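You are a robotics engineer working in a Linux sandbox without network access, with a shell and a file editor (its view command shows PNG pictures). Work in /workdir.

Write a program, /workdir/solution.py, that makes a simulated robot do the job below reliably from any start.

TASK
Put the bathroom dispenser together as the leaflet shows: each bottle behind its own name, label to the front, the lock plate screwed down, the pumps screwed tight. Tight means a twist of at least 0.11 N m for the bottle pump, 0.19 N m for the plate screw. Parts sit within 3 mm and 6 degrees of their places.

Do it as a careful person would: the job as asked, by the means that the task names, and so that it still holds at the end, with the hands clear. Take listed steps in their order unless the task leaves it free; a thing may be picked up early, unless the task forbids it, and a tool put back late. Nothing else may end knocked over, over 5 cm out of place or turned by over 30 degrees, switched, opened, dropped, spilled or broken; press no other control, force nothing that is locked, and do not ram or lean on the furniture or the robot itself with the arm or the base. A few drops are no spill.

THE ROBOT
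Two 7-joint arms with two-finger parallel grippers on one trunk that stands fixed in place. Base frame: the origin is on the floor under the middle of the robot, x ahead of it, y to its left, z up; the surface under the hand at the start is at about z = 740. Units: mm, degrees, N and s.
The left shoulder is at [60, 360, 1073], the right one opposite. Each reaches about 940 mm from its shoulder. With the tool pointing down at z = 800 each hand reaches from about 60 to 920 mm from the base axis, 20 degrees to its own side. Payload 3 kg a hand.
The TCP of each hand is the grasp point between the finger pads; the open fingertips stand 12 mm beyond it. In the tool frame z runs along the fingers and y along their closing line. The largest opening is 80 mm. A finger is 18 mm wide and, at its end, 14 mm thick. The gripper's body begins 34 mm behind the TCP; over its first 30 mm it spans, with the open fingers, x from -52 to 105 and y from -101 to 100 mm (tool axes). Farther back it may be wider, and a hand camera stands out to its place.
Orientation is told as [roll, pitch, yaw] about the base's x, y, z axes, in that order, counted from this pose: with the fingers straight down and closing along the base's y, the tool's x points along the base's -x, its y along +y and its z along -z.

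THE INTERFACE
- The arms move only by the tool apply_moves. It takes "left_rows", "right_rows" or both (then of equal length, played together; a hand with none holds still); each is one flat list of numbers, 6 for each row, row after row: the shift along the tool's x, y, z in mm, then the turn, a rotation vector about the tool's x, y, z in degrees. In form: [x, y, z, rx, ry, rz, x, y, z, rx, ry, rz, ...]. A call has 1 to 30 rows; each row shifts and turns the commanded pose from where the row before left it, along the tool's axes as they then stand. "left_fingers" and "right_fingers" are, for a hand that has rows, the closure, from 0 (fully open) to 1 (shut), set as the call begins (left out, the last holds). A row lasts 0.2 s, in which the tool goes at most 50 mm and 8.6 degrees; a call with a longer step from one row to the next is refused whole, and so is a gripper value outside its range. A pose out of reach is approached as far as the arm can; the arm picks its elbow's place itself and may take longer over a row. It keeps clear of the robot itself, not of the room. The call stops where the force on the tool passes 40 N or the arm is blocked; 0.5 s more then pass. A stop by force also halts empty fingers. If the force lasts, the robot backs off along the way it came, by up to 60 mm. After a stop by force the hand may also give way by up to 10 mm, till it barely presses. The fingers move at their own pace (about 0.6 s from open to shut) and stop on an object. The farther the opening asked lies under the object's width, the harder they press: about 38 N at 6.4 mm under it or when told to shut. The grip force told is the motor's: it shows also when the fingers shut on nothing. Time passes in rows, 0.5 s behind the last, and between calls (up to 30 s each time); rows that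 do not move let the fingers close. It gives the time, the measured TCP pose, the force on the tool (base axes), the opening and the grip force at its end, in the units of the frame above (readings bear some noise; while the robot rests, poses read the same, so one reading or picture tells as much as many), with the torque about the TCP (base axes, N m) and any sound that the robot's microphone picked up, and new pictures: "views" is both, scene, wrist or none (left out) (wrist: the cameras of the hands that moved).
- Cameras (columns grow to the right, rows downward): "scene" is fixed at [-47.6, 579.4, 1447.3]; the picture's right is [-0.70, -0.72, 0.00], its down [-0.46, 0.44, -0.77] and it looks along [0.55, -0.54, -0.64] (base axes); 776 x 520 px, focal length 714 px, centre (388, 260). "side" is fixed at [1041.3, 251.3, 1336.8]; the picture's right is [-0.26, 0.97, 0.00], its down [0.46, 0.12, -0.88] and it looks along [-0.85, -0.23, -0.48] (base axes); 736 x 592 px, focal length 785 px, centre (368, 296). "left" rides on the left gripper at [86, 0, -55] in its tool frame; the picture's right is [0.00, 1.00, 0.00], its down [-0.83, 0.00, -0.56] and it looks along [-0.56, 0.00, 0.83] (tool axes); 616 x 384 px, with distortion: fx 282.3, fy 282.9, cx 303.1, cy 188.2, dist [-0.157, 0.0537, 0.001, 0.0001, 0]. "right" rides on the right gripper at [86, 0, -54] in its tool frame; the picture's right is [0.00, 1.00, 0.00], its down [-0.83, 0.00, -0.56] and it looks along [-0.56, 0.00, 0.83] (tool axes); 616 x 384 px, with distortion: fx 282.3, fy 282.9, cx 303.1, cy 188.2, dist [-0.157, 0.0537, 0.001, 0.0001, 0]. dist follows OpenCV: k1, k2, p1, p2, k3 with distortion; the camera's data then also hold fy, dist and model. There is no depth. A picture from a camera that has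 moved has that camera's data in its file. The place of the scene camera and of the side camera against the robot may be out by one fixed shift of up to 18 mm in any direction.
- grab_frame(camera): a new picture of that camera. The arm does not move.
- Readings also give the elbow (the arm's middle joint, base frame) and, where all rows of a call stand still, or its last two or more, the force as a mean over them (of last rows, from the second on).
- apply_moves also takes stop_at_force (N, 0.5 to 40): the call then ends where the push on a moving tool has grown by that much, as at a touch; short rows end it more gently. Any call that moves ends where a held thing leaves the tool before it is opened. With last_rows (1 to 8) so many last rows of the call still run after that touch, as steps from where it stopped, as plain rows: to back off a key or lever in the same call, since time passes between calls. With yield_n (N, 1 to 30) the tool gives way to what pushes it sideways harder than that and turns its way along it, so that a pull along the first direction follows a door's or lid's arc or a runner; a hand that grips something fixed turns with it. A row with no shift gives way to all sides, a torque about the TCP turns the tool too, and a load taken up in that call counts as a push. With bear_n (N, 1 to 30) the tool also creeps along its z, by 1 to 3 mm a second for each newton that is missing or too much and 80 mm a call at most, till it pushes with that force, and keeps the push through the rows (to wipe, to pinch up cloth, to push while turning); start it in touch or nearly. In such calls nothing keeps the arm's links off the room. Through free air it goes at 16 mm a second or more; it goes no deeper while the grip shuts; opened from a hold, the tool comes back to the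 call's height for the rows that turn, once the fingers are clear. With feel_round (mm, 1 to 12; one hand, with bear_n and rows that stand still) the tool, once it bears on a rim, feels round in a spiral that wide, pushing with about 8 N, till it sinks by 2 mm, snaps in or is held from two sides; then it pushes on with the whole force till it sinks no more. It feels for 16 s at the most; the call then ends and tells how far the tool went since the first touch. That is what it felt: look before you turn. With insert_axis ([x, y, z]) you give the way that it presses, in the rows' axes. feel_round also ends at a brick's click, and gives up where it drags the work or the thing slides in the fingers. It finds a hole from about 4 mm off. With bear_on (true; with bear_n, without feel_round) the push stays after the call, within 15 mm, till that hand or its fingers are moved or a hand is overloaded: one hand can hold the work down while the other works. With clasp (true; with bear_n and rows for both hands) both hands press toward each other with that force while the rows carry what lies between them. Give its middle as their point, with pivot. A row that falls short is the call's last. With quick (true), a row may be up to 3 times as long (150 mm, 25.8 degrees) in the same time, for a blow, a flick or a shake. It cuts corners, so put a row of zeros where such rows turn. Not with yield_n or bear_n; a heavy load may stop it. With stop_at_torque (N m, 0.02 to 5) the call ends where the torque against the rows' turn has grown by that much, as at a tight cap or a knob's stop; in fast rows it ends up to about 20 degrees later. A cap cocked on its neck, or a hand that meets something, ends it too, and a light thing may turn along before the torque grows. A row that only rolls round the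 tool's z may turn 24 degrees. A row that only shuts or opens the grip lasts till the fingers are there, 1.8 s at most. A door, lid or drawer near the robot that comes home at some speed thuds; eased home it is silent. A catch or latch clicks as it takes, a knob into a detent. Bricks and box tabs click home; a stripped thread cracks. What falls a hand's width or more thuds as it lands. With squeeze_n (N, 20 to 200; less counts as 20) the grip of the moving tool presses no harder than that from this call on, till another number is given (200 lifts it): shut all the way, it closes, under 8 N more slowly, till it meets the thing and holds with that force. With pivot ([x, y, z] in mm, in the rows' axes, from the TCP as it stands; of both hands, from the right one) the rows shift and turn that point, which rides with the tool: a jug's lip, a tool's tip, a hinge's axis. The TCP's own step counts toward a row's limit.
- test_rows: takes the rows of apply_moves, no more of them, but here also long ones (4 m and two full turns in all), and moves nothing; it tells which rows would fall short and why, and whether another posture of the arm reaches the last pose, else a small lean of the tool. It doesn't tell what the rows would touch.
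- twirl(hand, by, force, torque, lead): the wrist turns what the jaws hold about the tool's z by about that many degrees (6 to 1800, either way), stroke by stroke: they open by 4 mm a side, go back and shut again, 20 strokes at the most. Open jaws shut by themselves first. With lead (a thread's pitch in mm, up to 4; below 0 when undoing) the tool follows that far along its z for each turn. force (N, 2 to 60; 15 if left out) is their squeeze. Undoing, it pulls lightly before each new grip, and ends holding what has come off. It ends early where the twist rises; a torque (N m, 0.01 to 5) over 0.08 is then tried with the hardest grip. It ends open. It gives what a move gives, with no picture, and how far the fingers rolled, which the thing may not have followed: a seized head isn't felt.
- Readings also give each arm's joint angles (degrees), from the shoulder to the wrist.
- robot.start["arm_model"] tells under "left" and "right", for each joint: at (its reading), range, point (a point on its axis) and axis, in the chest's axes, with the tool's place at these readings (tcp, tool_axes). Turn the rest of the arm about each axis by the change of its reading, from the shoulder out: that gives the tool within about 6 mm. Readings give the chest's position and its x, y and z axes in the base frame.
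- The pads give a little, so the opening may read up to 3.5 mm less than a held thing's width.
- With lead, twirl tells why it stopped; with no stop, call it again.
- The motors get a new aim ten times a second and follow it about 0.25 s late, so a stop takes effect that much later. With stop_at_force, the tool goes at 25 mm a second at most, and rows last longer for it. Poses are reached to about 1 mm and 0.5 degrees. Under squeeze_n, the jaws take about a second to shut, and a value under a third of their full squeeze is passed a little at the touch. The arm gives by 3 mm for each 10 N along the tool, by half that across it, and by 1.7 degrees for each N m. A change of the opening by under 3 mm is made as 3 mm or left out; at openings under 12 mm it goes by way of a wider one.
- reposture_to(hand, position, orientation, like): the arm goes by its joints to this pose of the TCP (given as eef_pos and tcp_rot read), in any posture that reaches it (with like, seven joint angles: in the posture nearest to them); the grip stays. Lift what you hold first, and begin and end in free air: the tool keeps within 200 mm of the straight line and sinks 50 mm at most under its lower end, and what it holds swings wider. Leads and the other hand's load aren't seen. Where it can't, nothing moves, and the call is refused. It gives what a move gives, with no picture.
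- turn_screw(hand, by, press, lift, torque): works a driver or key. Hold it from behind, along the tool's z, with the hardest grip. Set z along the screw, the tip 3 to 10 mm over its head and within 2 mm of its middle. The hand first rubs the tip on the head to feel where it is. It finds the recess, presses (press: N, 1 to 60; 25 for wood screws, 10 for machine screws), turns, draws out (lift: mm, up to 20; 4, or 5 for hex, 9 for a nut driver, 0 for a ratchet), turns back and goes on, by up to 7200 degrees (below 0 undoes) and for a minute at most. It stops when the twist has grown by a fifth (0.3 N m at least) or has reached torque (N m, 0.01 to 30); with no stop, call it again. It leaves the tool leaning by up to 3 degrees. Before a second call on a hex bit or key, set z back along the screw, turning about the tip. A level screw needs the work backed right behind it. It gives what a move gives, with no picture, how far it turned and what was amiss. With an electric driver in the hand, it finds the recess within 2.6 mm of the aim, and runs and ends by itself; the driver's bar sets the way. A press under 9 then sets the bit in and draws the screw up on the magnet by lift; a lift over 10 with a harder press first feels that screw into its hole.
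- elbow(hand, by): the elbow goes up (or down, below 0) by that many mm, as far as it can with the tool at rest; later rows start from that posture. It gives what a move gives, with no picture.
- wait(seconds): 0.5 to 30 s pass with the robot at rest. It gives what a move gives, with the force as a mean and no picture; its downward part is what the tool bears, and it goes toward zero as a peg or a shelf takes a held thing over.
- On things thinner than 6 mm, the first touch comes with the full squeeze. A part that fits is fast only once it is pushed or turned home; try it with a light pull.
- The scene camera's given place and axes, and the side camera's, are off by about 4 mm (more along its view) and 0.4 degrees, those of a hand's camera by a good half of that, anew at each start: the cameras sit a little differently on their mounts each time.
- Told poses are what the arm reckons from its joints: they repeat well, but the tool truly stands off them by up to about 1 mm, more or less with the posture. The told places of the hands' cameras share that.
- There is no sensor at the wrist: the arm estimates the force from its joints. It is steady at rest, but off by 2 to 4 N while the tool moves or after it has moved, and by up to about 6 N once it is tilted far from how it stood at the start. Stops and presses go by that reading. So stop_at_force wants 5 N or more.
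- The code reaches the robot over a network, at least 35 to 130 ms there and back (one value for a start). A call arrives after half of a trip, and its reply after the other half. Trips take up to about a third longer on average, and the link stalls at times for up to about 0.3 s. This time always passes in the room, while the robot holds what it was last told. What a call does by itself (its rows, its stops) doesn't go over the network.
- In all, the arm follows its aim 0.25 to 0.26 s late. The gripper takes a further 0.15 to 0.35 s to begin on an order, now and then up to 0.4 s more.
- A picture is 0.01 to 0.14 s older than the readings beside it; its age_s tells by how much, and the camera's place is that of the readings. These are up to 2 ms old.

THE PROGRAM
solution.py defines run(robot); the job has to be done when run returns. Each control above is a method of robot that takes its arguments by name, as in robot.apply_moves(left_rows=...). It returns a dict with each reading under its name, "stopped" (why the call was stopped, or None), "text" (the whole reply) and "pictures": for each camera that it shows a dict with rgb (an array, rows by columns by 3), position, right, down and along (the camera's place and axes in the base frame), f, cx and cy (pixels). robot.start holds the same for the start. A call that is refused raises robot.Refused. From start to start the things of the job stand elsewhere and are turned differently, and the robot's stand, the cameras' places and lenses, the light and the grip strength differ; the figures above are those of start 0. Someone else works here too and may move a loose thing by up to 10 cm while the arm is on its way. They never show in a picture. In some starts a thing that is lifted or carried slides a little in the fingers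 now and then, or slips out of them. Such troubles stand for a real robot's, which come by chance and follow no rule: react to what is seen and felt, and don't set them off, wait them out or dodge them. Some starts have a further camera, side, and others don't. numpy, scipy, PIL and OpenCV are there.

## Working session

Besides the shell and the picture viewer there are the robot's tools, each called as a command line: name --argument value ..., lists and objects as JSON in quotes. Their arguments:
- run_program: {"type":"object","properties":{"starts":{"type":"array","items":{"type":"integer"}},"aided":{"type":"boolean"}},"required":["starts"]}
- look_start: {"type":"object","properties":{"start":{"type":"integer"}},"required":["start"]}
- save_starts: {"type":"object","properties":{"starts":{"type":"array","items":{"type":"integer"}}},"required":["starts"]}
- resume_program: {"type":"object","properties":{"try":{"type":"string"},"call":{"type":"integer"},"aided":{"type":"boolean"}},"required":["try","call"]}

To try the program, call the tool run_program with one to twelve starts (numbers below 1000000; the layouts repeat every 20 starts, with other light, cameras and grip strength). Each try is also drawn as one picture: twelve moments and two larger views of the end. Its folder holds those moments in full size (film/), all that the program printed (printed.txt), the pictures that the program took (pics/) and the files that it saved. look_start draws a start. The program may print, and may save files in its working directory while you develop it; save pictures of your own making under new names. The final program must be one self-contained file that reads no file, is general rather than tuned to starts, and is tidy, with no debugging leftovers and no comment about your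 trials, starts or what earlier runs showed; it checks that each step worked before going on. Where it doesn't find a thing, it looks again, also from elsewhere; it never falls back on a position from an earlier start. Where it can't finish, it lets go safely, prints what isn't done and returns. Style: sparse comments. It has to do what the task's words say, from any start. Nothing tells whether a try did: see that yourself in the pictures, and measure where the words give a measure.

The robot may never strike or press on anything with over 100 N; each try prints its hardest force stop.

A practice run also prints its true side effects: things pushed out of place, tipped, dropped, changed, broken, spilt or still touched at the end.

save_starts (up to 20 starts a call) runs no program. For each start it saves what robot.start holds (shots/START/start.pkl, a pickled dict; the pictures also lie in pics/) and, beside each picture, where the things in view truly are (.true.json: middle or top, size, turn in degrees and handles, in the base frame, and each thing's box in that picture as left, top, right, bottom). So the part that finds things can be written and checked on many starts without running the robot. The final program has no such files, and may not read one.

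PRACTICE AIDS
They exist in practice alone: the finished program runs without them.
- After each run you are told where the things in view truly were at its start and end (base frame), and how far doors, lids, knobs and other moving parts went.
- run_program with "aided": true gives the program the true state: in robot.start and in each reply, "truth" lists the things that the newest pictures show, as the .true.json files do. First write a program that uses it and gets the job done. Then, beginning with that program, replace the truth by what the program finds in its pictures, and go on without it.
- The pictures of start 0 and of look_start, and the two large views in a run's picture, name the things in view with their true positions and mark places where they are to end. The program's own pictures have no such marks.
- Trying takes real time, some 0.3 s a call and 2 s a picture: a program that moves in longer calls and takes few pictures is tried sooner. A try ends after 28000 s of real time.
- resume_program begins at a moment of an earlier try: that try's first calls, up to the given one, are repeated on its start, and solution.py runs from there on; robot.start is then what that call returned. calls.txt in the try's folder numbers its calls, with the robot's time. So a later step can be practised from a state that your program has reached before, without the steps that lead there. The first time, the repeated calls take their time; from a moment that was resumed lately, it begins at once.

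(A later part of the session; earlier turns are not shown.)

```bash
cd /workdir; sed -n 370,721p dev/src/g_job.py
```

```text
            hand.settle(raised(hand.holding_at(seat.pose), depth + 5), screw.local[0], 0.3)
            if look == 3 or not self.aim_screw(hand, post):
                break
        hand.lower_in(seat.pose, 1.1, 3)
        hand.leave(self.plate)
        if post == y:
            self.screw_in[y] = screw
        hand.withdraw(hand.grasp.opening)

    def gauge_screw(self, hand, beside):
        """Touches the plate beside the hole, which tells how far the screw stands out of the fingers."""
        hand.go(raised(hand.holding_at(beside), 6))
        gap = hand.lower(beside)
        hand.load.pose = raised(hand.load.pose, -gap)
        hand.shift(Z * 5)

    def aim_screw(self, hand, y):
        """Locates the plate's hole and the held screw's recess. Returns whether the two have to be lined up anew."""
        screw, view, hole = hand.load, hand.view(), self.plate.at(0, y, PLATE_THICKNESS)
        with suppress(Trouble):
            self.plate.pose = self.plate.p + centre_of(HOLE, hole, view, "screw hole", SURE_MATCH) - hole, self.plate.R
        view.moving.clear()
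        try:
            screw.pose = centre_of(HOLE, screw.p, view, "screw's head", 0.6), screw.R
        except Trouble:
            self.shed(hand)
            raise
        return norm((screw.p - self.plate.at(0, y, 0))[:2]) > 0.5

    def stroke_start(self, hand, screw):
        """The yaw from which the wrist can turn a whole stroke clockwise."""
        return hand.yaw_for(screw.p, hand.WRIST_MID) + STROKE / 2

    def locate_head(self, hand, screw):
        view = hand.view()
        hand.check(self.plate, view)
        in_hole = screw.local
        if fit(screw, [view], [self.plate], vec(2, 2, 0, 0, 0, 0), reaches=(3, 2, 2)) < GOOD_MATCH:
            screw.local = in_hole

    def feel_head(self, hand, screw, y):
        """Touches the screw in a post with the shut fingers. Returns how far its head stands proud."""
        hand.check(self.plate)
        head, R = self.plate.seat(0, y, PLATE_THICKNESS + SCREW_HEAD), hand.aim[1]
        hand.grip(0)
        hand.go((head.p + Z * (FINGERTIP + 11), R), step=10.0)
        hand.sink((head.p + Z * (FINGERTIP - 7), R), 6, 1.5)
        proud = hand.pose[0][2] - FINGERTIP - TOUCH_OFFSET - head.p[2]; log("proud", proud, vs_truth(screw))
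        screw.pose = raised(head.pose, proud)
        hand.go((screw.p + Z * 24, R), step=10.0)
        hand.grip(20)
        return proud

    def twiddle(self, hand, screw, travel):
        """Turns a screw with the fingers, as far as takes it down by this much."""
        grip, lead = (screw.p + Z * SCREW.grasps[0].pose[0][2], hand.aim[1]), SCREW_PITCH * STROKE / 360
        hand.settle(raised(grip, 12))
        if hand.sink(grip):
            raise Trouble("the fingers met something on their way to the screw")
        for sunk in np.arange(0, travel, lead):
            hand.settle(raised(grip, -sunk), tolerance=0.6)
            if hand.grip(0, 20) < 6:
                break
            st(hand, "shut")
            hand.play([[0, 0, 1.5, 0, 0, 0]])
            hand.roll(STROKE); st(hand, "rolled")
            hand.grip(20)
            hand.roll(-STROKE)
        hand.grip(20)
        hand.go(raised(grip, 15), step=8.0)

    def run_down(self, y):
        """Turns a screw in till its head is felt to be down on the plate."""
        screw = self.screw_in[y]
        hand = self.looker(screw.p)
        hand.reach((screw.p + Z * 30, pointing(self.stroke_start(hand, screw))), 20)
        proud = self.feel_head(hand, screw, y)
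        for _ in range(3):
            if 1.3 < proud < 9:
                self.locate_head(hand, screw)
                self.twiddle(hand, screw, proud)
                proud = self.feel_head(hand, screw, y)
        if not -2.5 < proud <= 1.3:
            del self.screw_in[y]
            if proud < 0:
                screw.found, screw.phantoms = False, [self.plate.at(0, y, PLATE_THICKNESS)]
            raise Trouble("the screw does not go down its thread")
        self.snug.add(screw)

    def driving_room(self, hand, screw):
        start = self.stroke_start(hand, screw)
        return hand.room([(screw.p + Z * 220, pointing(start - turn)) for turn in np.linspace(0, STROKE, 4)]).min()

    def take_driver(self, screw):
        """Brings the screwdriver end-on into a hand that can turn the screw."""
        rooms = {hand: min(self.driving_room(hand, screw) for screw in self.screws if screw not in self.done) for hand in self.hands}
        users = [hand for hand in self.hands if rooms[hand] > 10] or [max(self.hands, key=lambda h: self.driving_room(h, screw))]
        log("rooms", list(rooms.values()))
        if self.driver.held and (self.driver.carrier.other if self.driver.crosswise else self.driver.carrier) not in users:
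            self.return_driver()
        if not self.driver.held:
            self.find(self.driver)
            self.driver_home = self.driver_home or Thing(None, self.driver.pose)
            self.driver_side = self.fetch(self.driver, self.to_hands(dict.fromkeys(users, DRIVER.grasps))).grasp
        if self.driver.crosswise:
            self.hand_over(self.driver, DRIVER.grasps)
        return self.driver.carrier

    def return_driver(self):
        if not self.driver.held:
            self.find(self.driver)
            self.fetch(self.driver, self.to_seats(self.driver, [self.driver_home], STEEP))
        if not self.driver.crosswise:
            self.hand_over(self.driver, [self.driver_side])
        self.driver.carrier.put_in(self.driver_home, 15, 9)
        if not self.confirm(self.driver):
            raise Trouble("the screwdriver does not lie where it was put")
        self.driver_home = None

    @property
    def tip(self):
        """The tip of the held screwdriver, in the tool's frame."""
        return carry(self.driver.local, DRIVER_TIP)

    def shift_tip(self, tip):
        """Swings and slides the screwdriver in the fingers so that its tip is here."""
        R = spin(swing_between(self.driver.local[1][:, 2], unit(tip))) @ self.driver.local[1]
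        self.driver.local = tip - R @ DRIVER_TIP, R

    def locate_bit(self, hand, tool):
        """Looks at the screwdriver's bit against the bare board."""
        hand.reach(tool)
        view = hand.view()
        hand.check(self.driver, view)
        view.moving.clear()
        tip = self.driver.at(*DRIVER_TIP)
        bits = [Thing(BIT, (tip + x * hand.pose[1][:, 0], self.driver.R), "bit") for x in (0, -2, 2, -4, 4)]
        bit = max(bits, key=lambda bit: fit(bit, [view], (), vec(4, 2, 0, 0, 0, 0), hand.pose[1]))
        if bit.match < 0.35:
            raise Trouble("the screwdriver's bit is not where it was")
        self.shift_tip(carry(inverse(hand.pose), bit.p))

    def gauge_bit(self, hand):
        """Touches the plate with the bit, which tells how far along the camera's ray it is."""
        hand.press(4, 5)
        eye, tip = hand.lens.mount[0], self.tip
        deeper = self.driver.at(*DRIVER_TIP)[2] - self.plate.at(0, 0, PLATE_THICKNESS)[2]
        if abs(deeper) > 8:
            raise Trouble("the screwdriver's bit does not reach the plate where it should")
        self.shift_tip(tip + (tip - eye) * deeper / (tip - eye)[2])

    def stroke(self, hand):
        """Turns the screwdriver as far as the wrist goes. Returns whether the screw holds against it."""
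        def turn(rows, step, rest=0, **options):
            return hand.play([[0, 0, 0, *unit(self.tip) * step]] * rows + [STILL] * rest, pivot=self.tip, bear_n=9, **options)

        start = hand.pose[1]
        for _ in range(3):
            left = STROKE - turn_since(start, hand.pose[1])
            stopped = left > 12 and turn(int(left / 6.2), 6.2, stop_at_torque=0.35); self.say("turn %s left %.0f" % (bool(stopped), left))
            if not stopped:
                break
            twists = [0]
            while len(twists) < 6:
                turn(1, 3, 2); self.say("step")
                twists.append(hand.read("torque")[2])
                if np.mean(twists[-2:]) > SCREW_TWIST:
                    return True
        return False

    def draw_bit(self, hand):
        """Eases the twist, so that the bit comes out without lifting the holder."""
        axis = unit(self.tip)
        for _ in range(4):
            hand.play([[0, 0, 0, *axis * -3], STILL], pivot=self.tip)
            hand.play([[*axis * -5.5, 0, 0, 0]] * 2 + [STILL] * 2); self.say("lift")
            if hand.read("wrist_force")[2] > -5:
                break
            hand.play([[*axis * 7, 0, 0, 0]])

    def say(self, tag):
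        hand = self.driver.carrier; screw = min(self.screws, key=lambda s: norm(s.p - hand.pose[0]))
        log("@", tag, self.driver.at(*DRIVER_TIP) - screw.p, "tip", self.tip, "Tz", hand.read("torque")[2], "F", hand.read("wrist_force"), vs_truth(screw))

    def tighten_screw(self, y):
        screw = self.screw_in[y]
        hand = self.take_driver(screw)
        start = pointing(self.stroke_start(hand, screw))
        beside = 11 * start[:, 1] * np.sign(start[:, 1] @ (self.plate.p - screw.p))
        screw.pose = self.plate.seat(0, y, PLATE_THICKNESS + SCREW_HEAD).pose

        def at(point):
            R = spin(swing_between(start @ unit(self.tip), -Z)) @ start
            return point - R @ self.tip, R

        hand.other.park()
        self.locate_bit(hand, at(self.open_spot() + Z * 40))
        hand.reach(at(screw.p + beside + Z * 14))
        self.locate_head(hand, screw)
        hand.settle(at(screw.p + beside + Z * 2), self.tip)
        self.gauge_bit(hand); self.say("plate")
        for shift in (0, 0, 1.2, -1.2, 0, 0):
            hand.go(at(screw.p + beside + Z * 5))
            self.locate_head(hand, screw)
            hand.settle(at(screw.p + shift * start[:, 0] + Z * 3), self.tip, 0.25); self.say("over")
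            hand.press(9, 5); self.say("down")
            tight = self.stroke(hand)
            self.draw_bit(hand)
            if tight:
                self.done.add(screw)
                return hand.go(hand.above(raised(hand.aim, 25)), step=10.0)
        raise Trouble("the screw does not get tight")

    def set_pump(self, bottle):
        """Stands a pump in a bottle. It will be tight after whole turns, so its nozzle has to point to the front now."""
        seat = bottle.seat(0, 0, BOTTLE_HEIGHT + PUMP_LOOSE, yaw=wrap(self.holder.yaw - bottle.yaw))
        pump = self.spare(self.pumps, self.pump_on, bottle.p)
        self.find(pump)
        if pump.fallen:
            self.stand_up(pump, turned(seat))
        if not pump.held:
            self.read_nozzle(pump)
        for _ in range(3):
            self.fetch(pump, self.to_seats(pump, [seat])).put_in(seat, PUMP_TUBE - PUMP_LOOSE + 10, 3)
            pump.pose = upright(at_height(pump.p, seat.p[2]), pump.yaw)
            self.read_nozzle(pump)
            if abs(wrap(pump.yaw - self.holder.yaw)) < 3.5:
                break
        self.pump_on[bottle], self.to_turn[pump] = pump, 360 * PUMP_TURNS

    def turn_pump(self, hand, pump):
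        """One stroke on the collar. At the thread's end it goes on a little, and returns the twist felt there."""
        angle, last = np.clip(self.to_turn[pump], 20, 180), self.to_turn[pump] < 190
        start = min((pointing(pump.yaw + half) for half in (0, 180)),
                    key=lambda R: abs(hand.wrist_angle(pump.p, R) - hand.side * angle / 2 - hand.WRIST_MID))
        over = pump.p + Z * 50, start
        if norm(hand.aim[0] - over[0]) > 10:
            hand.reach(over, 50)
        hand.go(over)
        hand.check(pump)
        hand.settle((pump.p + Z * 50, start))
        if hand.sink((pump.p, start), step=8.0):
            raise Trouble("the fingers met something on their way to the pump")
        if hand.grip(0, PUMP.squeeze) < 28:
            raise Trouble("the pump was not gripped well")
        top, twists = hand.press(4, 2), [0]
        hand.roll(angle, 20, bear_n=4, stop_at_torque=0.8)
        for _ in range(4 * last):
            hand.play([[0, 0, 0, 0, 0, 4], STILL], bear_n=4)
            twists.append(hand.read("torque")[2])
        sunk, turned = top - hand.pose[0][2], turn_since(start, hand.pose[1]); log("@ stroke", sunk, turned, twists)
        self.to_turn[pump] -= turned
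        pump.pose = pump.p - Z * PUMP_PITCH * turned / 360, spin(Z * -turned) @ pump.R
        hand.grip(50)
        hand.go((pump.p + Z * 50, hand.aim[1]), step=20.0)
        if turned > 150 and sunk < 0.2 * PUMP_PITCH:
            self.to_turn[pump] += turned
            raise Trouble("the pump does not go down its thread")
        return np.mean(twists[-3:])

    def tighten_pump(self, bottle):
        """It is tight when the wrist feels the twist and the nozzle stays behind the fingers."""
        pump = self.pump_on[bottle]
        hand = min(self.hands, key=lambda hand: norm(bottle.p - hand.shoulder) + 0.3 * norm(bottle.p - hand.aim[0]))
        hand.other.park()
        for _ in range(12):
            twist = self.turn_pump(hand, pump)
            if self.to_turn[pump] < 0:
                lag = self.read_nozzle(pump); log("@ lag", lag, twist, vs_truth(pump))
                if lag > 7 and twist > PUMP_TWIST:
                    return self.done.add(pump)
        raise Trouble("the pump does not get tight")

    def pending(self):
        """The steps that are still to do, in their order. The plate is taken before the middle bottle hems it in."""
        if not self.pocket:
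            yield "find the parts", self.survey
        first, middle, last = sorted(self.bottles, key=lambda bottle: self.pocket.get(bottle, 0))
        for bottle in (first, last, middle):
            if bottle is middle and self.plate not in self.done and (self.plate.crosswise or not self.plate.held):
                yield "take the lock plate", self.take_plate
            if bottle not in self.done:
                yield f"seat the {bottle.name}", partial(self.seat_bottle, bottle)
        if self.plate not in self.done:
            yield "lay the lock plate", self.lay_plate
        for side, y in zip(("right", "left"), sorted(POSTS)):
            if y not in self.screw_in:
                yield f"put in the {side} screw", partial(self.start_screw, y)
            if self.screw_in.get(y) not in self.snug:
                yield f"turn in the {side} screw", partial(self.run_down, y)
        for side, y in zip(("right", "left"), sorted(POSTS)):
            if self.screw_in.get(y) not in self.done:
                yield f"tighten the {side} screw", partial(self.tighten_screw, y)
        if self.driver_home:
            yield "put the screwdriver back", self.return_driver
        for bottle in (first, middle, last):
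            if bottle not in self.pump_on:
                yield f"put a pump on the {bottle.name}", partial(self.set_pump, bottle)
            if self.pump_on.get(bottle) not in self.done:
                yield f"tighten the pump on the {bottle.name}", partial(self.tighten_pump, bottle)
        if self.board not in self.done:
            yield "clear the hands", self.clear

    def clear(self):
        for hand in self.hands:
            hand.park()
        self.done.add(self.board)

    def let_go(self, hand):
        if hand.load is self.driver:
            self.return_driver()
        else:
            self.put_aside(hand)

    def recover(self, afresh):
        """Brings both hands into free air and takes stock. To begin afresh, they put down what they were working with."""
        for hand in sorted(self.hands, key=lambda hand: bool(hand.load)):
            hand.retreat()
        for hand in self.hands:
            if hand.load:
                hand.find_load()
        if self.pocket:
            self.find(self.holder)
        for hand in self.hands:
            if afresh and hand.load and (hand.load is not self.plate or self.done.issuperset(self.bottles)):
                self.let_go(hand)

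    def assemble(self):
        tries, failed = Counter(), None
        while max(tries.values(), default=0) < TRIES:
            name = "take stock"
            try:
                if failed:
                    self.recover(afresh=tries[failed] % 3 == 0)
                name, step = next(self.pending(), (None, None))
                if not step:
                    return
                checkpoint(self, name)
                step()
                failed = None
            except Trouble as trouble:
                print(f"Could not {name}: {trouble}.")
                tries[name] += 1
                failed = name

    def give_up(self):
        """Puts down what the hands hold and takes them away, as far as that can be done."""
        for action in (Hand.retreat, self.let_go, Hand.park):
            for hand in self.hands:
                if hand.load or action != self.let_go:
                    with suppress(Trouble):
                        action(hand)
```

```bash
cd /workdir; cat dev/src/f_finder.py; cat dev/src/dbg.py
```

```text
# ---------------------------------------------------------------- finding things

class Finder:
    """Knows the parts of the job, and finds them with the hands' cameras."""

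    def __init__(self, link):
        self.scene = scene = Scene()
        self.hands = self.right, self.left = Hand(link, "right", scene), Hand(link, "left", scene)
        self.left.other, self.right.other = self.right, self.left
        self.board = scene.board
        self.holder, self.plate = scene.add(HOLDER, "holder"), scene.add(PLATE, "lock plate")
        self.driver = scene.add(DRIVER, "screwdriver")
        self.bottles = [scene.add(model, f"{name} bottle") for name, model in BOTTLES.items()]
        self.screws = [scene.add(SCREW, "screw") for _ in POSTS]
        self.pumps = [scene.add(PUMP, "pump") for _ in POCKETS]
        self.pocket, self.labelled = {}, set()

    def survey(self):
        for hand in self.hands:
            hand.park()
        overviews = self.find_board()
        self.place_leaflet(overviews)
        for hand, zones in ((self.right, [(-220, self.pumps)]),
                            (self.left, [(230, self.bottles), (70, [self.driver, *self.screws])])):
            overviews += self.calibrate(hand)
            self.place_leaflet(overviews)
            views = []
            for y, things in zones:
                centre = self.board.at(0, y, 0)
                views += self.scan(hand, centre)
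                for thing in things:
                    thing.pose = upright(centre)
                    self.spot(thing, views, centre, (160, 190))
            for bottle in self.bottles:
                if bottle.found and not bottle.lies and self.scene.refit(bottle, views) > GOOD_MATCH:
                    self.judge_label(bottle, views)
        self.read_tags()

    def overview(self, hand, at):
        hand.other.park()
        return hand.view_from(hand.viewpoint(at, 470, 0, 22))

    def find_board(self):
        for hand, y in ((self.right, -80), (self.left, 120), (self.right, -250), (self.left, -40)):
            centre = vec(480, y, self.scene.floor)
            views = [self.overview(hand, centre)]
            if self.spot(self.board, views, centre, (220, 260)):
                self.scene.fixtures.found = True
                if all(self.spot(thing, views, self.board.p, (150, 340)) for thing in (self.holder, self.plate)):
                    return views
        raise Trouble("the board with the holder and the plate was not found")

    def place_leaflet(self, views):
        """It stands behind the board, more or less to one side."""
        leaflet, stance = self.scene.leaflet, Stance(self.board.R, 0, (0,))
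        _, leaflet.pose = search(LEAFLET, [stance], views, self.board.p, (0, 120), self.scene.resting(leaflet))[0][0]
        leaflet.found = True

    def calibrate(self, hand):
        """Corrects the camera's mount from views of the plate from opposite sides, and returns them."""
        for _ in range(3):
            views = [self.overview(hand, self.plate.p)]
            if self.scene.refit(self.plate, views) < GOOD_MATCH / 2:
                self.spot(self.plate, views, self.board.p, (150, 340))
            views += [hand.view_from(hand.viewpoint(self.plate.at(20, 0, 10), 240, yaw)) for yaw in (0, -170 * hand.side)]
            height = self.plate.p[2]
            if fit(self.plate, views, self.scene.resting(), FLAT + vec(0, 0, 5, 0, 0, 0), LEVEL,
                   (8, 6, 4, 3, 2, 2, 2), hand.lens) > GOOD_MATCH:
                rise = (self.plate.p[2] - height) * (1 if hand is self.right else 0.5)
                self.plate.pose = at_height(self.plate.p, height), self.plate.R
                self.scene.floor += rise
                for thing in (self.board, *self.scene.things):
                    if not thing.carrier:
                        thing.pose = thing.p + Z * rise, thing.R
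                for thing in (self.board, self.holder):
                    self.scene.refit(thing, views)
                return views
            hand.lens.error = np.zeros(6)
        raise Trouble(f"the {hand.name} camera did not show the plate clearly")

    def read_tags(self):
        """Gives each bottle the pocket whose name tag has its colour."""
        tags = {y: carry(self.holder.pose, NAME_TAG + (-0.5, y, 0)) for y in POCKETS}
        hand = self.looker(self.holder.p)
        views = [hand.look_at(np.vstack(list(tags.values())), self.holder, facing=-self.holder.R[:, 0])]
        share = {(bottle, y): share_of(bottle.model.solids[0].colour, tags[y], views).mean()
                 for bottle in self.bottles for y in POCKETS}
        order = max(itertools.permutations(POCKETS), key=lambda ys: sum(share[pair] for pair in zip(self.bottles, ys)))
        self.pocket = dict(zip(self.bottles, order))

    def looker(self, point):
        """The hand that is to look at a point. The other one makes room."""
        hand = min(self.hands, key=lambda h: norm(point - h.shoulder) + 350 * bool(h.load) + 0.2 * norm(point - h.aim[0]))
        hand.other.park()
        return hand

    def scan(self, hand, centre):
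        area = centre + lattice(np.linspace(-120, 120, 5), np.linspace(-100, 100, 5), 15)
        views = []
        for _ in range(3):
            views.append(hand.look_at(area, unlike=views, distances=(280, 330)))
        return views

    def seats(self, thing):
        """The places made for a thing."""
        if thing in self.pumps:
            seats = [self.board.seat(*at, STAND_HEIGHT + PUMP_STANDING) for at in STANDS]
            return seats + [bottle.seat(0, 0, BOTTLE_HEIGHT + PUMP_LOOSE) for bottle in self.bottles
                            if bottle.carrier is self.holder]
        if thing in self.screws:
            seats = [self.board.seat(*at, BLOCK_HEIGHT + SCREW_HEAD) for at in SCREW_HOLES]
            return seats + [self.plate.seat(0, y, PLATE_THICKNESS + SCREW_LOOSE) for y in POSTS if self.plate.carrier is self.holder]
        if thing in self.bottles:
            return [self.holder.seat(0, y, POCKET_FLOOR) for y in POCKETS]
        return [self.holder.seat(0, 0, POST_HEIGHT)] if thing is self.plate else []

    def is_free(self, place, thing):
        """Whether no other thing of this kind is at the place."""
        return not any(other.model is thing.model and norm(other.p - place.p) < 9 for other in self.scene.resting(thing))

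    def can_rest(self, thing, others):
        """Whether a loose thing's pose is borne by something, and not inside anything."""
        above = self.scene.over_ground(thing.corners)
        borne = above < 5 or Obstacles(others).clearance(thing.model, thing.pose) < 5
        return borne and above > -14 and not any(other.contains(thing.marks, 3) for other in others)

    def spot(self, thing, views, centre, half=(220, 140), tumbled=False):
        """Searches the views for a thing: in its seats, on the board, perhaps askew. Returns whether it shows."""
        best = GOOD_MATCH, thing.carrier, thing.local
        thing.found = False
        self.labelled.discard(thing)
        others = [other for other in self.scene.resting() if not other.rides_on(thing)]
        look = partial(search, thing.model, views=views, centre=at_height(centre, self.scene.floor), half=half, others=others)

        def guesses():
            seats = [seat for seat in self.seats(thing) if np.all(np.abs(seat.p - centre)[:2] < half)]
            yield [(seat.carrier, seat.pose) for seat in seats if self.is_free(seat, thing)], False
            for rank in zip(*look(thing.model.stances)):
                yield [(None, pose) for _, pose in rank], False
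            if tumbled and thing.model not in (HOLDER, SCREW):
                ranked = sorted(itertools.chain(*look(thing.model.tumbles, fineness=30)), key=lambda entry: -entry[0])
                yield [(None, pose) for _, pose in ranked[:24]], True

        for poses, askew in guesses():
            for thing.carrier, pose in poses:
                thing.pose = pose
                if askew:
                    match = fit(thing, views, others, ASKEW, reaches=WIDE) - 0.1
                else:
                    match = self.scene.refit(thing, views)
                match -= 0.2 * thing.suspect
                if match > best[0] and self.is_free(thing, thing) and (
                        norm(thing.p - pose[0]) < 12 if thing.carrier else self.can_rest(thing, others)):
                    best = match, thing.carrier, thing.local
            if best[0] > SURE_MATCH:
                break
        thing.match, thing.carrier, thing.local = best
        thing.found = thing.match > GOOD_MATCH
        return thing.found

    def confirm(self, thing):
        """Looks at a thing where it should be. Returns whether it is there."""
        hand, views = self.looker(thing.p), []
        for _ in range(2):
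            views.append(hand.look_at(thing.marks, thing, views))
            if self.scene.shows(thing, views[-1:]) and thing.match > GOOD_MATCH + 0.2 * thing.suspect:
                return True
        return False

    def find(self, thing):
        if thing.held or thing.found and self.confirm(thing):
            return
        thing.found = False
        zones = sorted((self.board.at(0, y, 0) for y in (-220, 0, 220)), key=lambda zone: norm(zone - thing.p))
        for centre in [at_height(thing.middle, self.scene.floor), *zones]:
            if self.spot(thing, self.scan(self.looker(centre), centre), centre, tumbled=True) and self.confirm(thing):
                return
        thing.found = False
        raise Trouble(f"the {thing.name} was not found")

    def read_nozzle(self, pump):
        """Looks down on a standing pump. Returns how far it is turned from where it was thought to point."""
        hand, views = self.looker(pump.p), []
        for _ in range(2):
            views.append(hand.look_at(ring(pump.at(0, 0, 25), 28), pump, views, distances=(180,), pitches=(12, 5)))
        if not self.scene.shows(pump, views):
            raise Trouble("the pump is not where it was")
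        nozzles = [Thing(NOZZLE, (pump.p, spin(Z * yaw))) for yaw in range(0, 360, 4)]
        for nozzle in nozzles:
            fit(nozzle, views, (), vec(0, 0, 0, 0, 0, 2), reaches=(2, 2))
        before, pump.pose = pump.yaw, max(nozzles, key=lambda nozzle: nozzle.match).pose
        return wrap(pump.yaw - before)

    def faces(self, bottle, views):
        """For each side of a bottle that the views show, how much print it bears."""
        found = {}
        for yaw, view in itertools.product(SIDES, views):
            pose = compose(bottle.pose, upright((0, 0, 0), yaw))
            points = carry(pose, LABEL)
            few = points[::4, ::4].reshape(-1, 3)
            facing = unit(few.mean(0) - view.eye[0]) @ pose[1][:, 0]
            if facing > 0.3 and view.sees(few, self.scene.resting(), bottle).mean() > 0.9:
                found[yaw] = max(found.get(yaw, 0), lettering(view, points))
        return found

    def judge_label(self, bottle, views):
        """Turns a bottle's frame so that the label is on its -x side, if the views tell. Returns the unseen sides."""
        faces = self.faces(bottle, views)
        unseen = [yaw for yaw in SIDES if yaw not in faces]
        printed = max(faces.values(), default=0) > PRINTED
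        if printed or len(unseen) <= 1:
            yaw = max(faces, key=faces.get) if printed or not unseen else unseen[0]
            bottle.pose = compose(bottle.pose, upright((0, 0, 0), yaw))
            self.labelled.add(bottle)
        return unseen

    def look_at_side(self, bottle, yaw):
        pose = compose(bottle.pose, upright((0, 0, 0), yaw))
        points = carry(pose, LABEL[::6, ::6].reshape(-1, 3))
        return self.looker(bottle.p).look_at(points, bottle, facing=-pose[1][:, 0])

    def read_label(self, bottle):
        views, unseen = [], SIDES
        for yaw in sorted(SIDES, key=lambda yaw: abs(wrap(bottle.yaw + yaw - 180))):
            if bottle not in self.labelled and yaw in unseen:
                views.append(self.look_at_side(bottle, yaw))
                unseen = self.judge_label(bottle, views)
        if bottle not in self.labelled:
            bottle.pose = compose(bottle.pose, upright((0, 0, 0), unseen[0]))
            self.labelled.add(bottle)


import pickle, builtins, time as _time, os, traceback
np.set_printoptions(suppress=True, precision=1, linewidth=220)
_print = builtins.print
DBG = dict(link=None, truth={}, n=0, job=None, quiet=0)
def log(*a):
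    with open("log.txt", "a") as f: _print("%4.0f" % DBG["t"] if "t" in DBG else "", *a, file=f)
def print(*a):
    log("PRINT", *a); _print(*a)
_call = Link.call
def _logged(self, control, **a):
    DBG["link"] = self; DBG["calls"] = DBG.get("calls", 0) + 1
    r = _call(self, control, **a); DBG["t"] = r["time"]
    for l in r["text"].split("\n"):
        if l and not l.startswith(("time", "left_", "right_", "chest", "left joints", "right joints", "stops so far")) and "picture" not in l: log("   >>", l[:130])
    if r.get("pictures") and r.get("truth"): DBG["truth"] = r["truth"]
    return r
Link.call = _logged
TNAME = {"board": "board", "holder": "holder", "lock plate": "lock plate", "screwdriver": "driver", "screw": "plate screw", "pump": "pump"}
def vs_truth(t):
    key = TNAME.get(t.name, t.name.split()[0])
    c = t.middle if t.name != "board" else t.p
    T = [q for q in DBG["truth"] if key in q["name"]]
    if not T: return ""
    q = min(T, key=lambda q: norm(vec(*q["centre"]) - c)); e = c - q["centre"]
    if t.name == "board": e[2] = 0
    return "| err %5.1f %5.1f %5.1f tyaw %d tilt %d" % (*e, wrap(q["yaw"] + 90), q["tilt"])
def tilt_of(t): return np.degrees(np.arccos(np.clip(t.R[2, 2], -1, 1)))
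_fit = fit
def fit(thing, views, *a, **k):
    p0, R0 = thing.pose
    m = _fit(thing, views, *a, **k)
    key = (id(thing), getattr(views[0], "n", 0)); prev = DBG.get("lastfit", (None, 0)); DBG["lastfit"] = key, max(m, prev[1]) if prev[0] == key else m
    if not thing.name or prev[0] == key and m <= prev[1] + 0.01: return m
    log("  fit %-10s m%.2f v%s" % (thing.name[:10], m, ",".join(str(getattr(v, "n", "?")) for v in views)), thing.p, "yaw %.1f tilt %.1f" % (heading(thing.R[:, 2]) if thing.lies else thing.yaw, tilt_of(thing)), "d", thing.p - p0, "%.1f" % norm(rotvec_of(thing.R @ R0.T)), "HELD" if thing.held else "", vs_truth(thing))
    with open("fits.pkl", "ab") as f: pickle.dump(dict(views=[v.n for v in views], name=thing.name, before=(p0, R0), after=thing.pose, match=m, held=thing.carrier.name if thing.held else None, error=views[0].lens.error, t=DBG.get("t"),
        others=[(o.name, o.pose) for o in DBG["job"].scene.resting(thing)], truth=DBG["truth"]), f)
    return m
_fit_area = fit_area
def fit_area(thing, views, others):
    p0, R0 = thing.pose; m = _fit_area(thing, views, others)
    if m > 0.3 or thing.found: log("  area %-10s m%.2f v%s" % (thing.name[:10], m, ",".join(str(v.n) for v in views)), thing.p, "yaw %.0f tilt %.0f" % (heading(thing.R[:, 2]), tilt_of(thing)), vs_truth(thing))
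    with open("fits.pkl", "ab") as f: pickle.dump(dict(views=[v.n for v in views], name=thing.name, before=(p0, R0), after=thing.pose, match=m, held=None, error=views[0].lens.error, t=DBG.get("t"),
        others=[(o.name, o.pose) for o in others], truth=DBG["truth"]), f)
    return m
_view = Hand.view
def _v(self):
    v = _view(self); DBG["n"] += 1; v.n = DBG["n"]; pic = dict(self.link.now["pictures"][self.name])
    cv2.imwrite("v%03d.png" % v.n, pic.pop("rgb")[:, :, ::-1])
    pickle.dump(dict(pic=pic, arm=self.name, tool=self.pose, width=self.width, mount=self.lens.mount, wood=self.lens.wood, error=self.lens.error, truth=self.link.now.get("truth"), other=(self.other.pose, self.other.width),
        loads=[(h.load.name, h.load.pose) for h in (self, self.other) if h.load]), open("v%03d.pkl" % v.n, "wb"))
    log(" view", v.n, self.name, self.pose[0], self.read("tcp_rot"), "q", np.round(self.read("joint angles")).astype(int), "elb", np.round(self.read("elbow")).astype(int))
    return v
Hand.view = _v
def st(arm, tag=""):
    log(tag, arm.name[0], arm.pose[0], arm.read("tcp_rot"), "F", arm.read("wrist_force"), "Tz", arm.read("torque")[2], "w", arm.width)
def traced(cls, *names, state=False):
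    for name in names:
        def wrap_(f, name=name):
            def g(self, *a, **k):
                if not state: log("#", name, *[getattr(x, "name", "") for x in a], "call", DBG.get("calls"))
                r = f(self, *a, **k)
                if state: st(self, "  %s -> %s" % (name, np.round(r, 1) if isinstance(r, float) else r))
                return r
            return g
        if hasattr(cls, name): setattr(cls, name, wrap_(getattr(cls, name)))
_init = Finder.__init__
def _i(self, link):
    DBG["job"] = self; _init(self, link)
Finder.__init__ = _i
_faces = Finder.faces
def _f(self, b, views):
    r = _faces(self, b, views); log("  faces", b.name, "yaw %.0f" % b.yaw, {k: round(v, 2) for k, v in r.items()}, vs_truth(b)); return r
Finder.faces = _f
traced(Finder, "survey", "calibrate", "find", "spot", "read_label", "read_tags")
traced(Hand, "grab", "hover", "withdraw", "find_load")
_clear = Hand.is_clear
def _ic(self, goals, obstacles):
    r = _clear(self, goals, obstacles)
    if r: log("  low way", *[g[0] for g in goals])
    return r
Hand.is_clear = _ic
traced(Hand, "close_on", "lower", state=True)
traced(Arm, "sink", "settle", state=True)
traced(Mover, "hand_over", "set_down", "fetch", "shift", "drag", "shed", "stand_up", "put_aside")
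traced(Job, "seat_bottle", "lay_plate", "take_plate", "take_driver", "return_driver", "start_screw", "run_down", "tighten_screw", "set_pump", "tighten_pump")
def describe(thing, g):
    p, R = grip_on(thing, g); s = "yaw %.0f" % swing_twist(R)[1]
    if g.rough: s += " z%.0f lean%.0f open%.0f" % (g.pose[0][2], np.degrees(np.arcsin(-g.pose[1][2, 2])), g.opening)
    if g.start: s += " skew%.0f off%.0f" % (norm(rotvec_of(g.start[1] @ g.pose[1].T)), norm(g.start[0] - g.pose[0]))
    return s
_plan = Mover.plan
def _p(self, thing, *a, **k):
    t0 = _time.process_time(); r = _plan(self, thing, *a, **k)
    if len(a) > 1 or k: return r
    log("  plan", thing.name, r and ("%.2f" % r.cost, r.hand.name, describe(thing, r.grasp)), "%.1fs" % (_time.process_time() - t0)); return r
Mover.plan = _p

import io, base64
def _shared():
    d = {k: v for k, v in globals().items() if isinstance(v, (type, Model)) and getattr(v, "__module__", None) == Job.__module__ or isinstance(v, Model)}
    d.update({"B" + k: v for k, v in BOTTLES.items()}); return d
def checkpoint(job, name):
    log("=====", name, "call", DBG.get("calls"))
    ids = {id(v): k for k, v in _shared().items()}; link = job.left.link; ids[id(link.robot)] = "robot"; ids[id(link.now)] = "now"
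    class P(pickle.Pickler):
        def persistent_id(self, o): return ids.get(id(o))
    with open("state%03d.pkl" % DBG.get("calls", 0), "wb") as f: P(f).dump((job, DBG["n"], DBG.get("calls", 0)))
def restore(robot, blob):
    d = dict(_shared(), robot=robot, now=robot.start)
    class U(pickle.Unpickler):
        def persistent_load(self, k): return d[k]
    job, DBG["n"], DBG["calls"] = U(io.BytesIO(base64.b64decode(blob))).load(); DBG["job"] = job
    for t in job.scene.things: t.__dict__.setdefault("phantoms", [])
    for h in job.hands: h.__dict__.setdefault("misses", []); h.__dict__.setdefault("strained", False)
    job.__dict__.setdefault("snug", set(job.screw_in.values()))
    return job
STATE = None
def make_job(robot):
    return restore(robot, STATE) if STATE else Job(Link(robot))

# fault injection: DROPS = [(name, nth pick, travel mm)]
DROPS = []
_picks = Counter()
_close_on = Hand.close_on
def _co(self, thing, grasp):
    _close_on(self, thing, grasp)
    kind = thing.name.split()[-1]; _picks[kind] += 1
    DBG["drop" + self.name] = next((d for k, n, d in DROPS if k == kind and n == _picks[kind]), None)
Hand.close_on = _co
_play = Arm.play
def _pl(self, rows, opening=None, **options):
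    left = DBG.get("drop" + self.name)
    if left is None or not self.load or options: return _play(self, rows, opening, **options)
    run = np.cumsum([norm(r[:3]) for r in rows])
    if run[-1] < left:
        DBG["drop" + self.name] = left - run[-1]; return _play(self, rows, opening, **options)
    k = int(np.searchsorted(run, left)); DBG["drop" + self.name] = None
    if k > 1: _play(self, rows[:k - 1], opening)
    log("INJECT drop", self.load.name, self.load.middle)
    _play(self, (rows[max(k - 1, 0):] + [STILL] * 4)[:4], min(80, self.width + 14))
    _play(self, [STILL] * 4); _play(self, [STILL], 0); self.aim, self.aim_known = self.pose, False
    return "the held thing left the tool (injected)"
Arm.play = _pl
```

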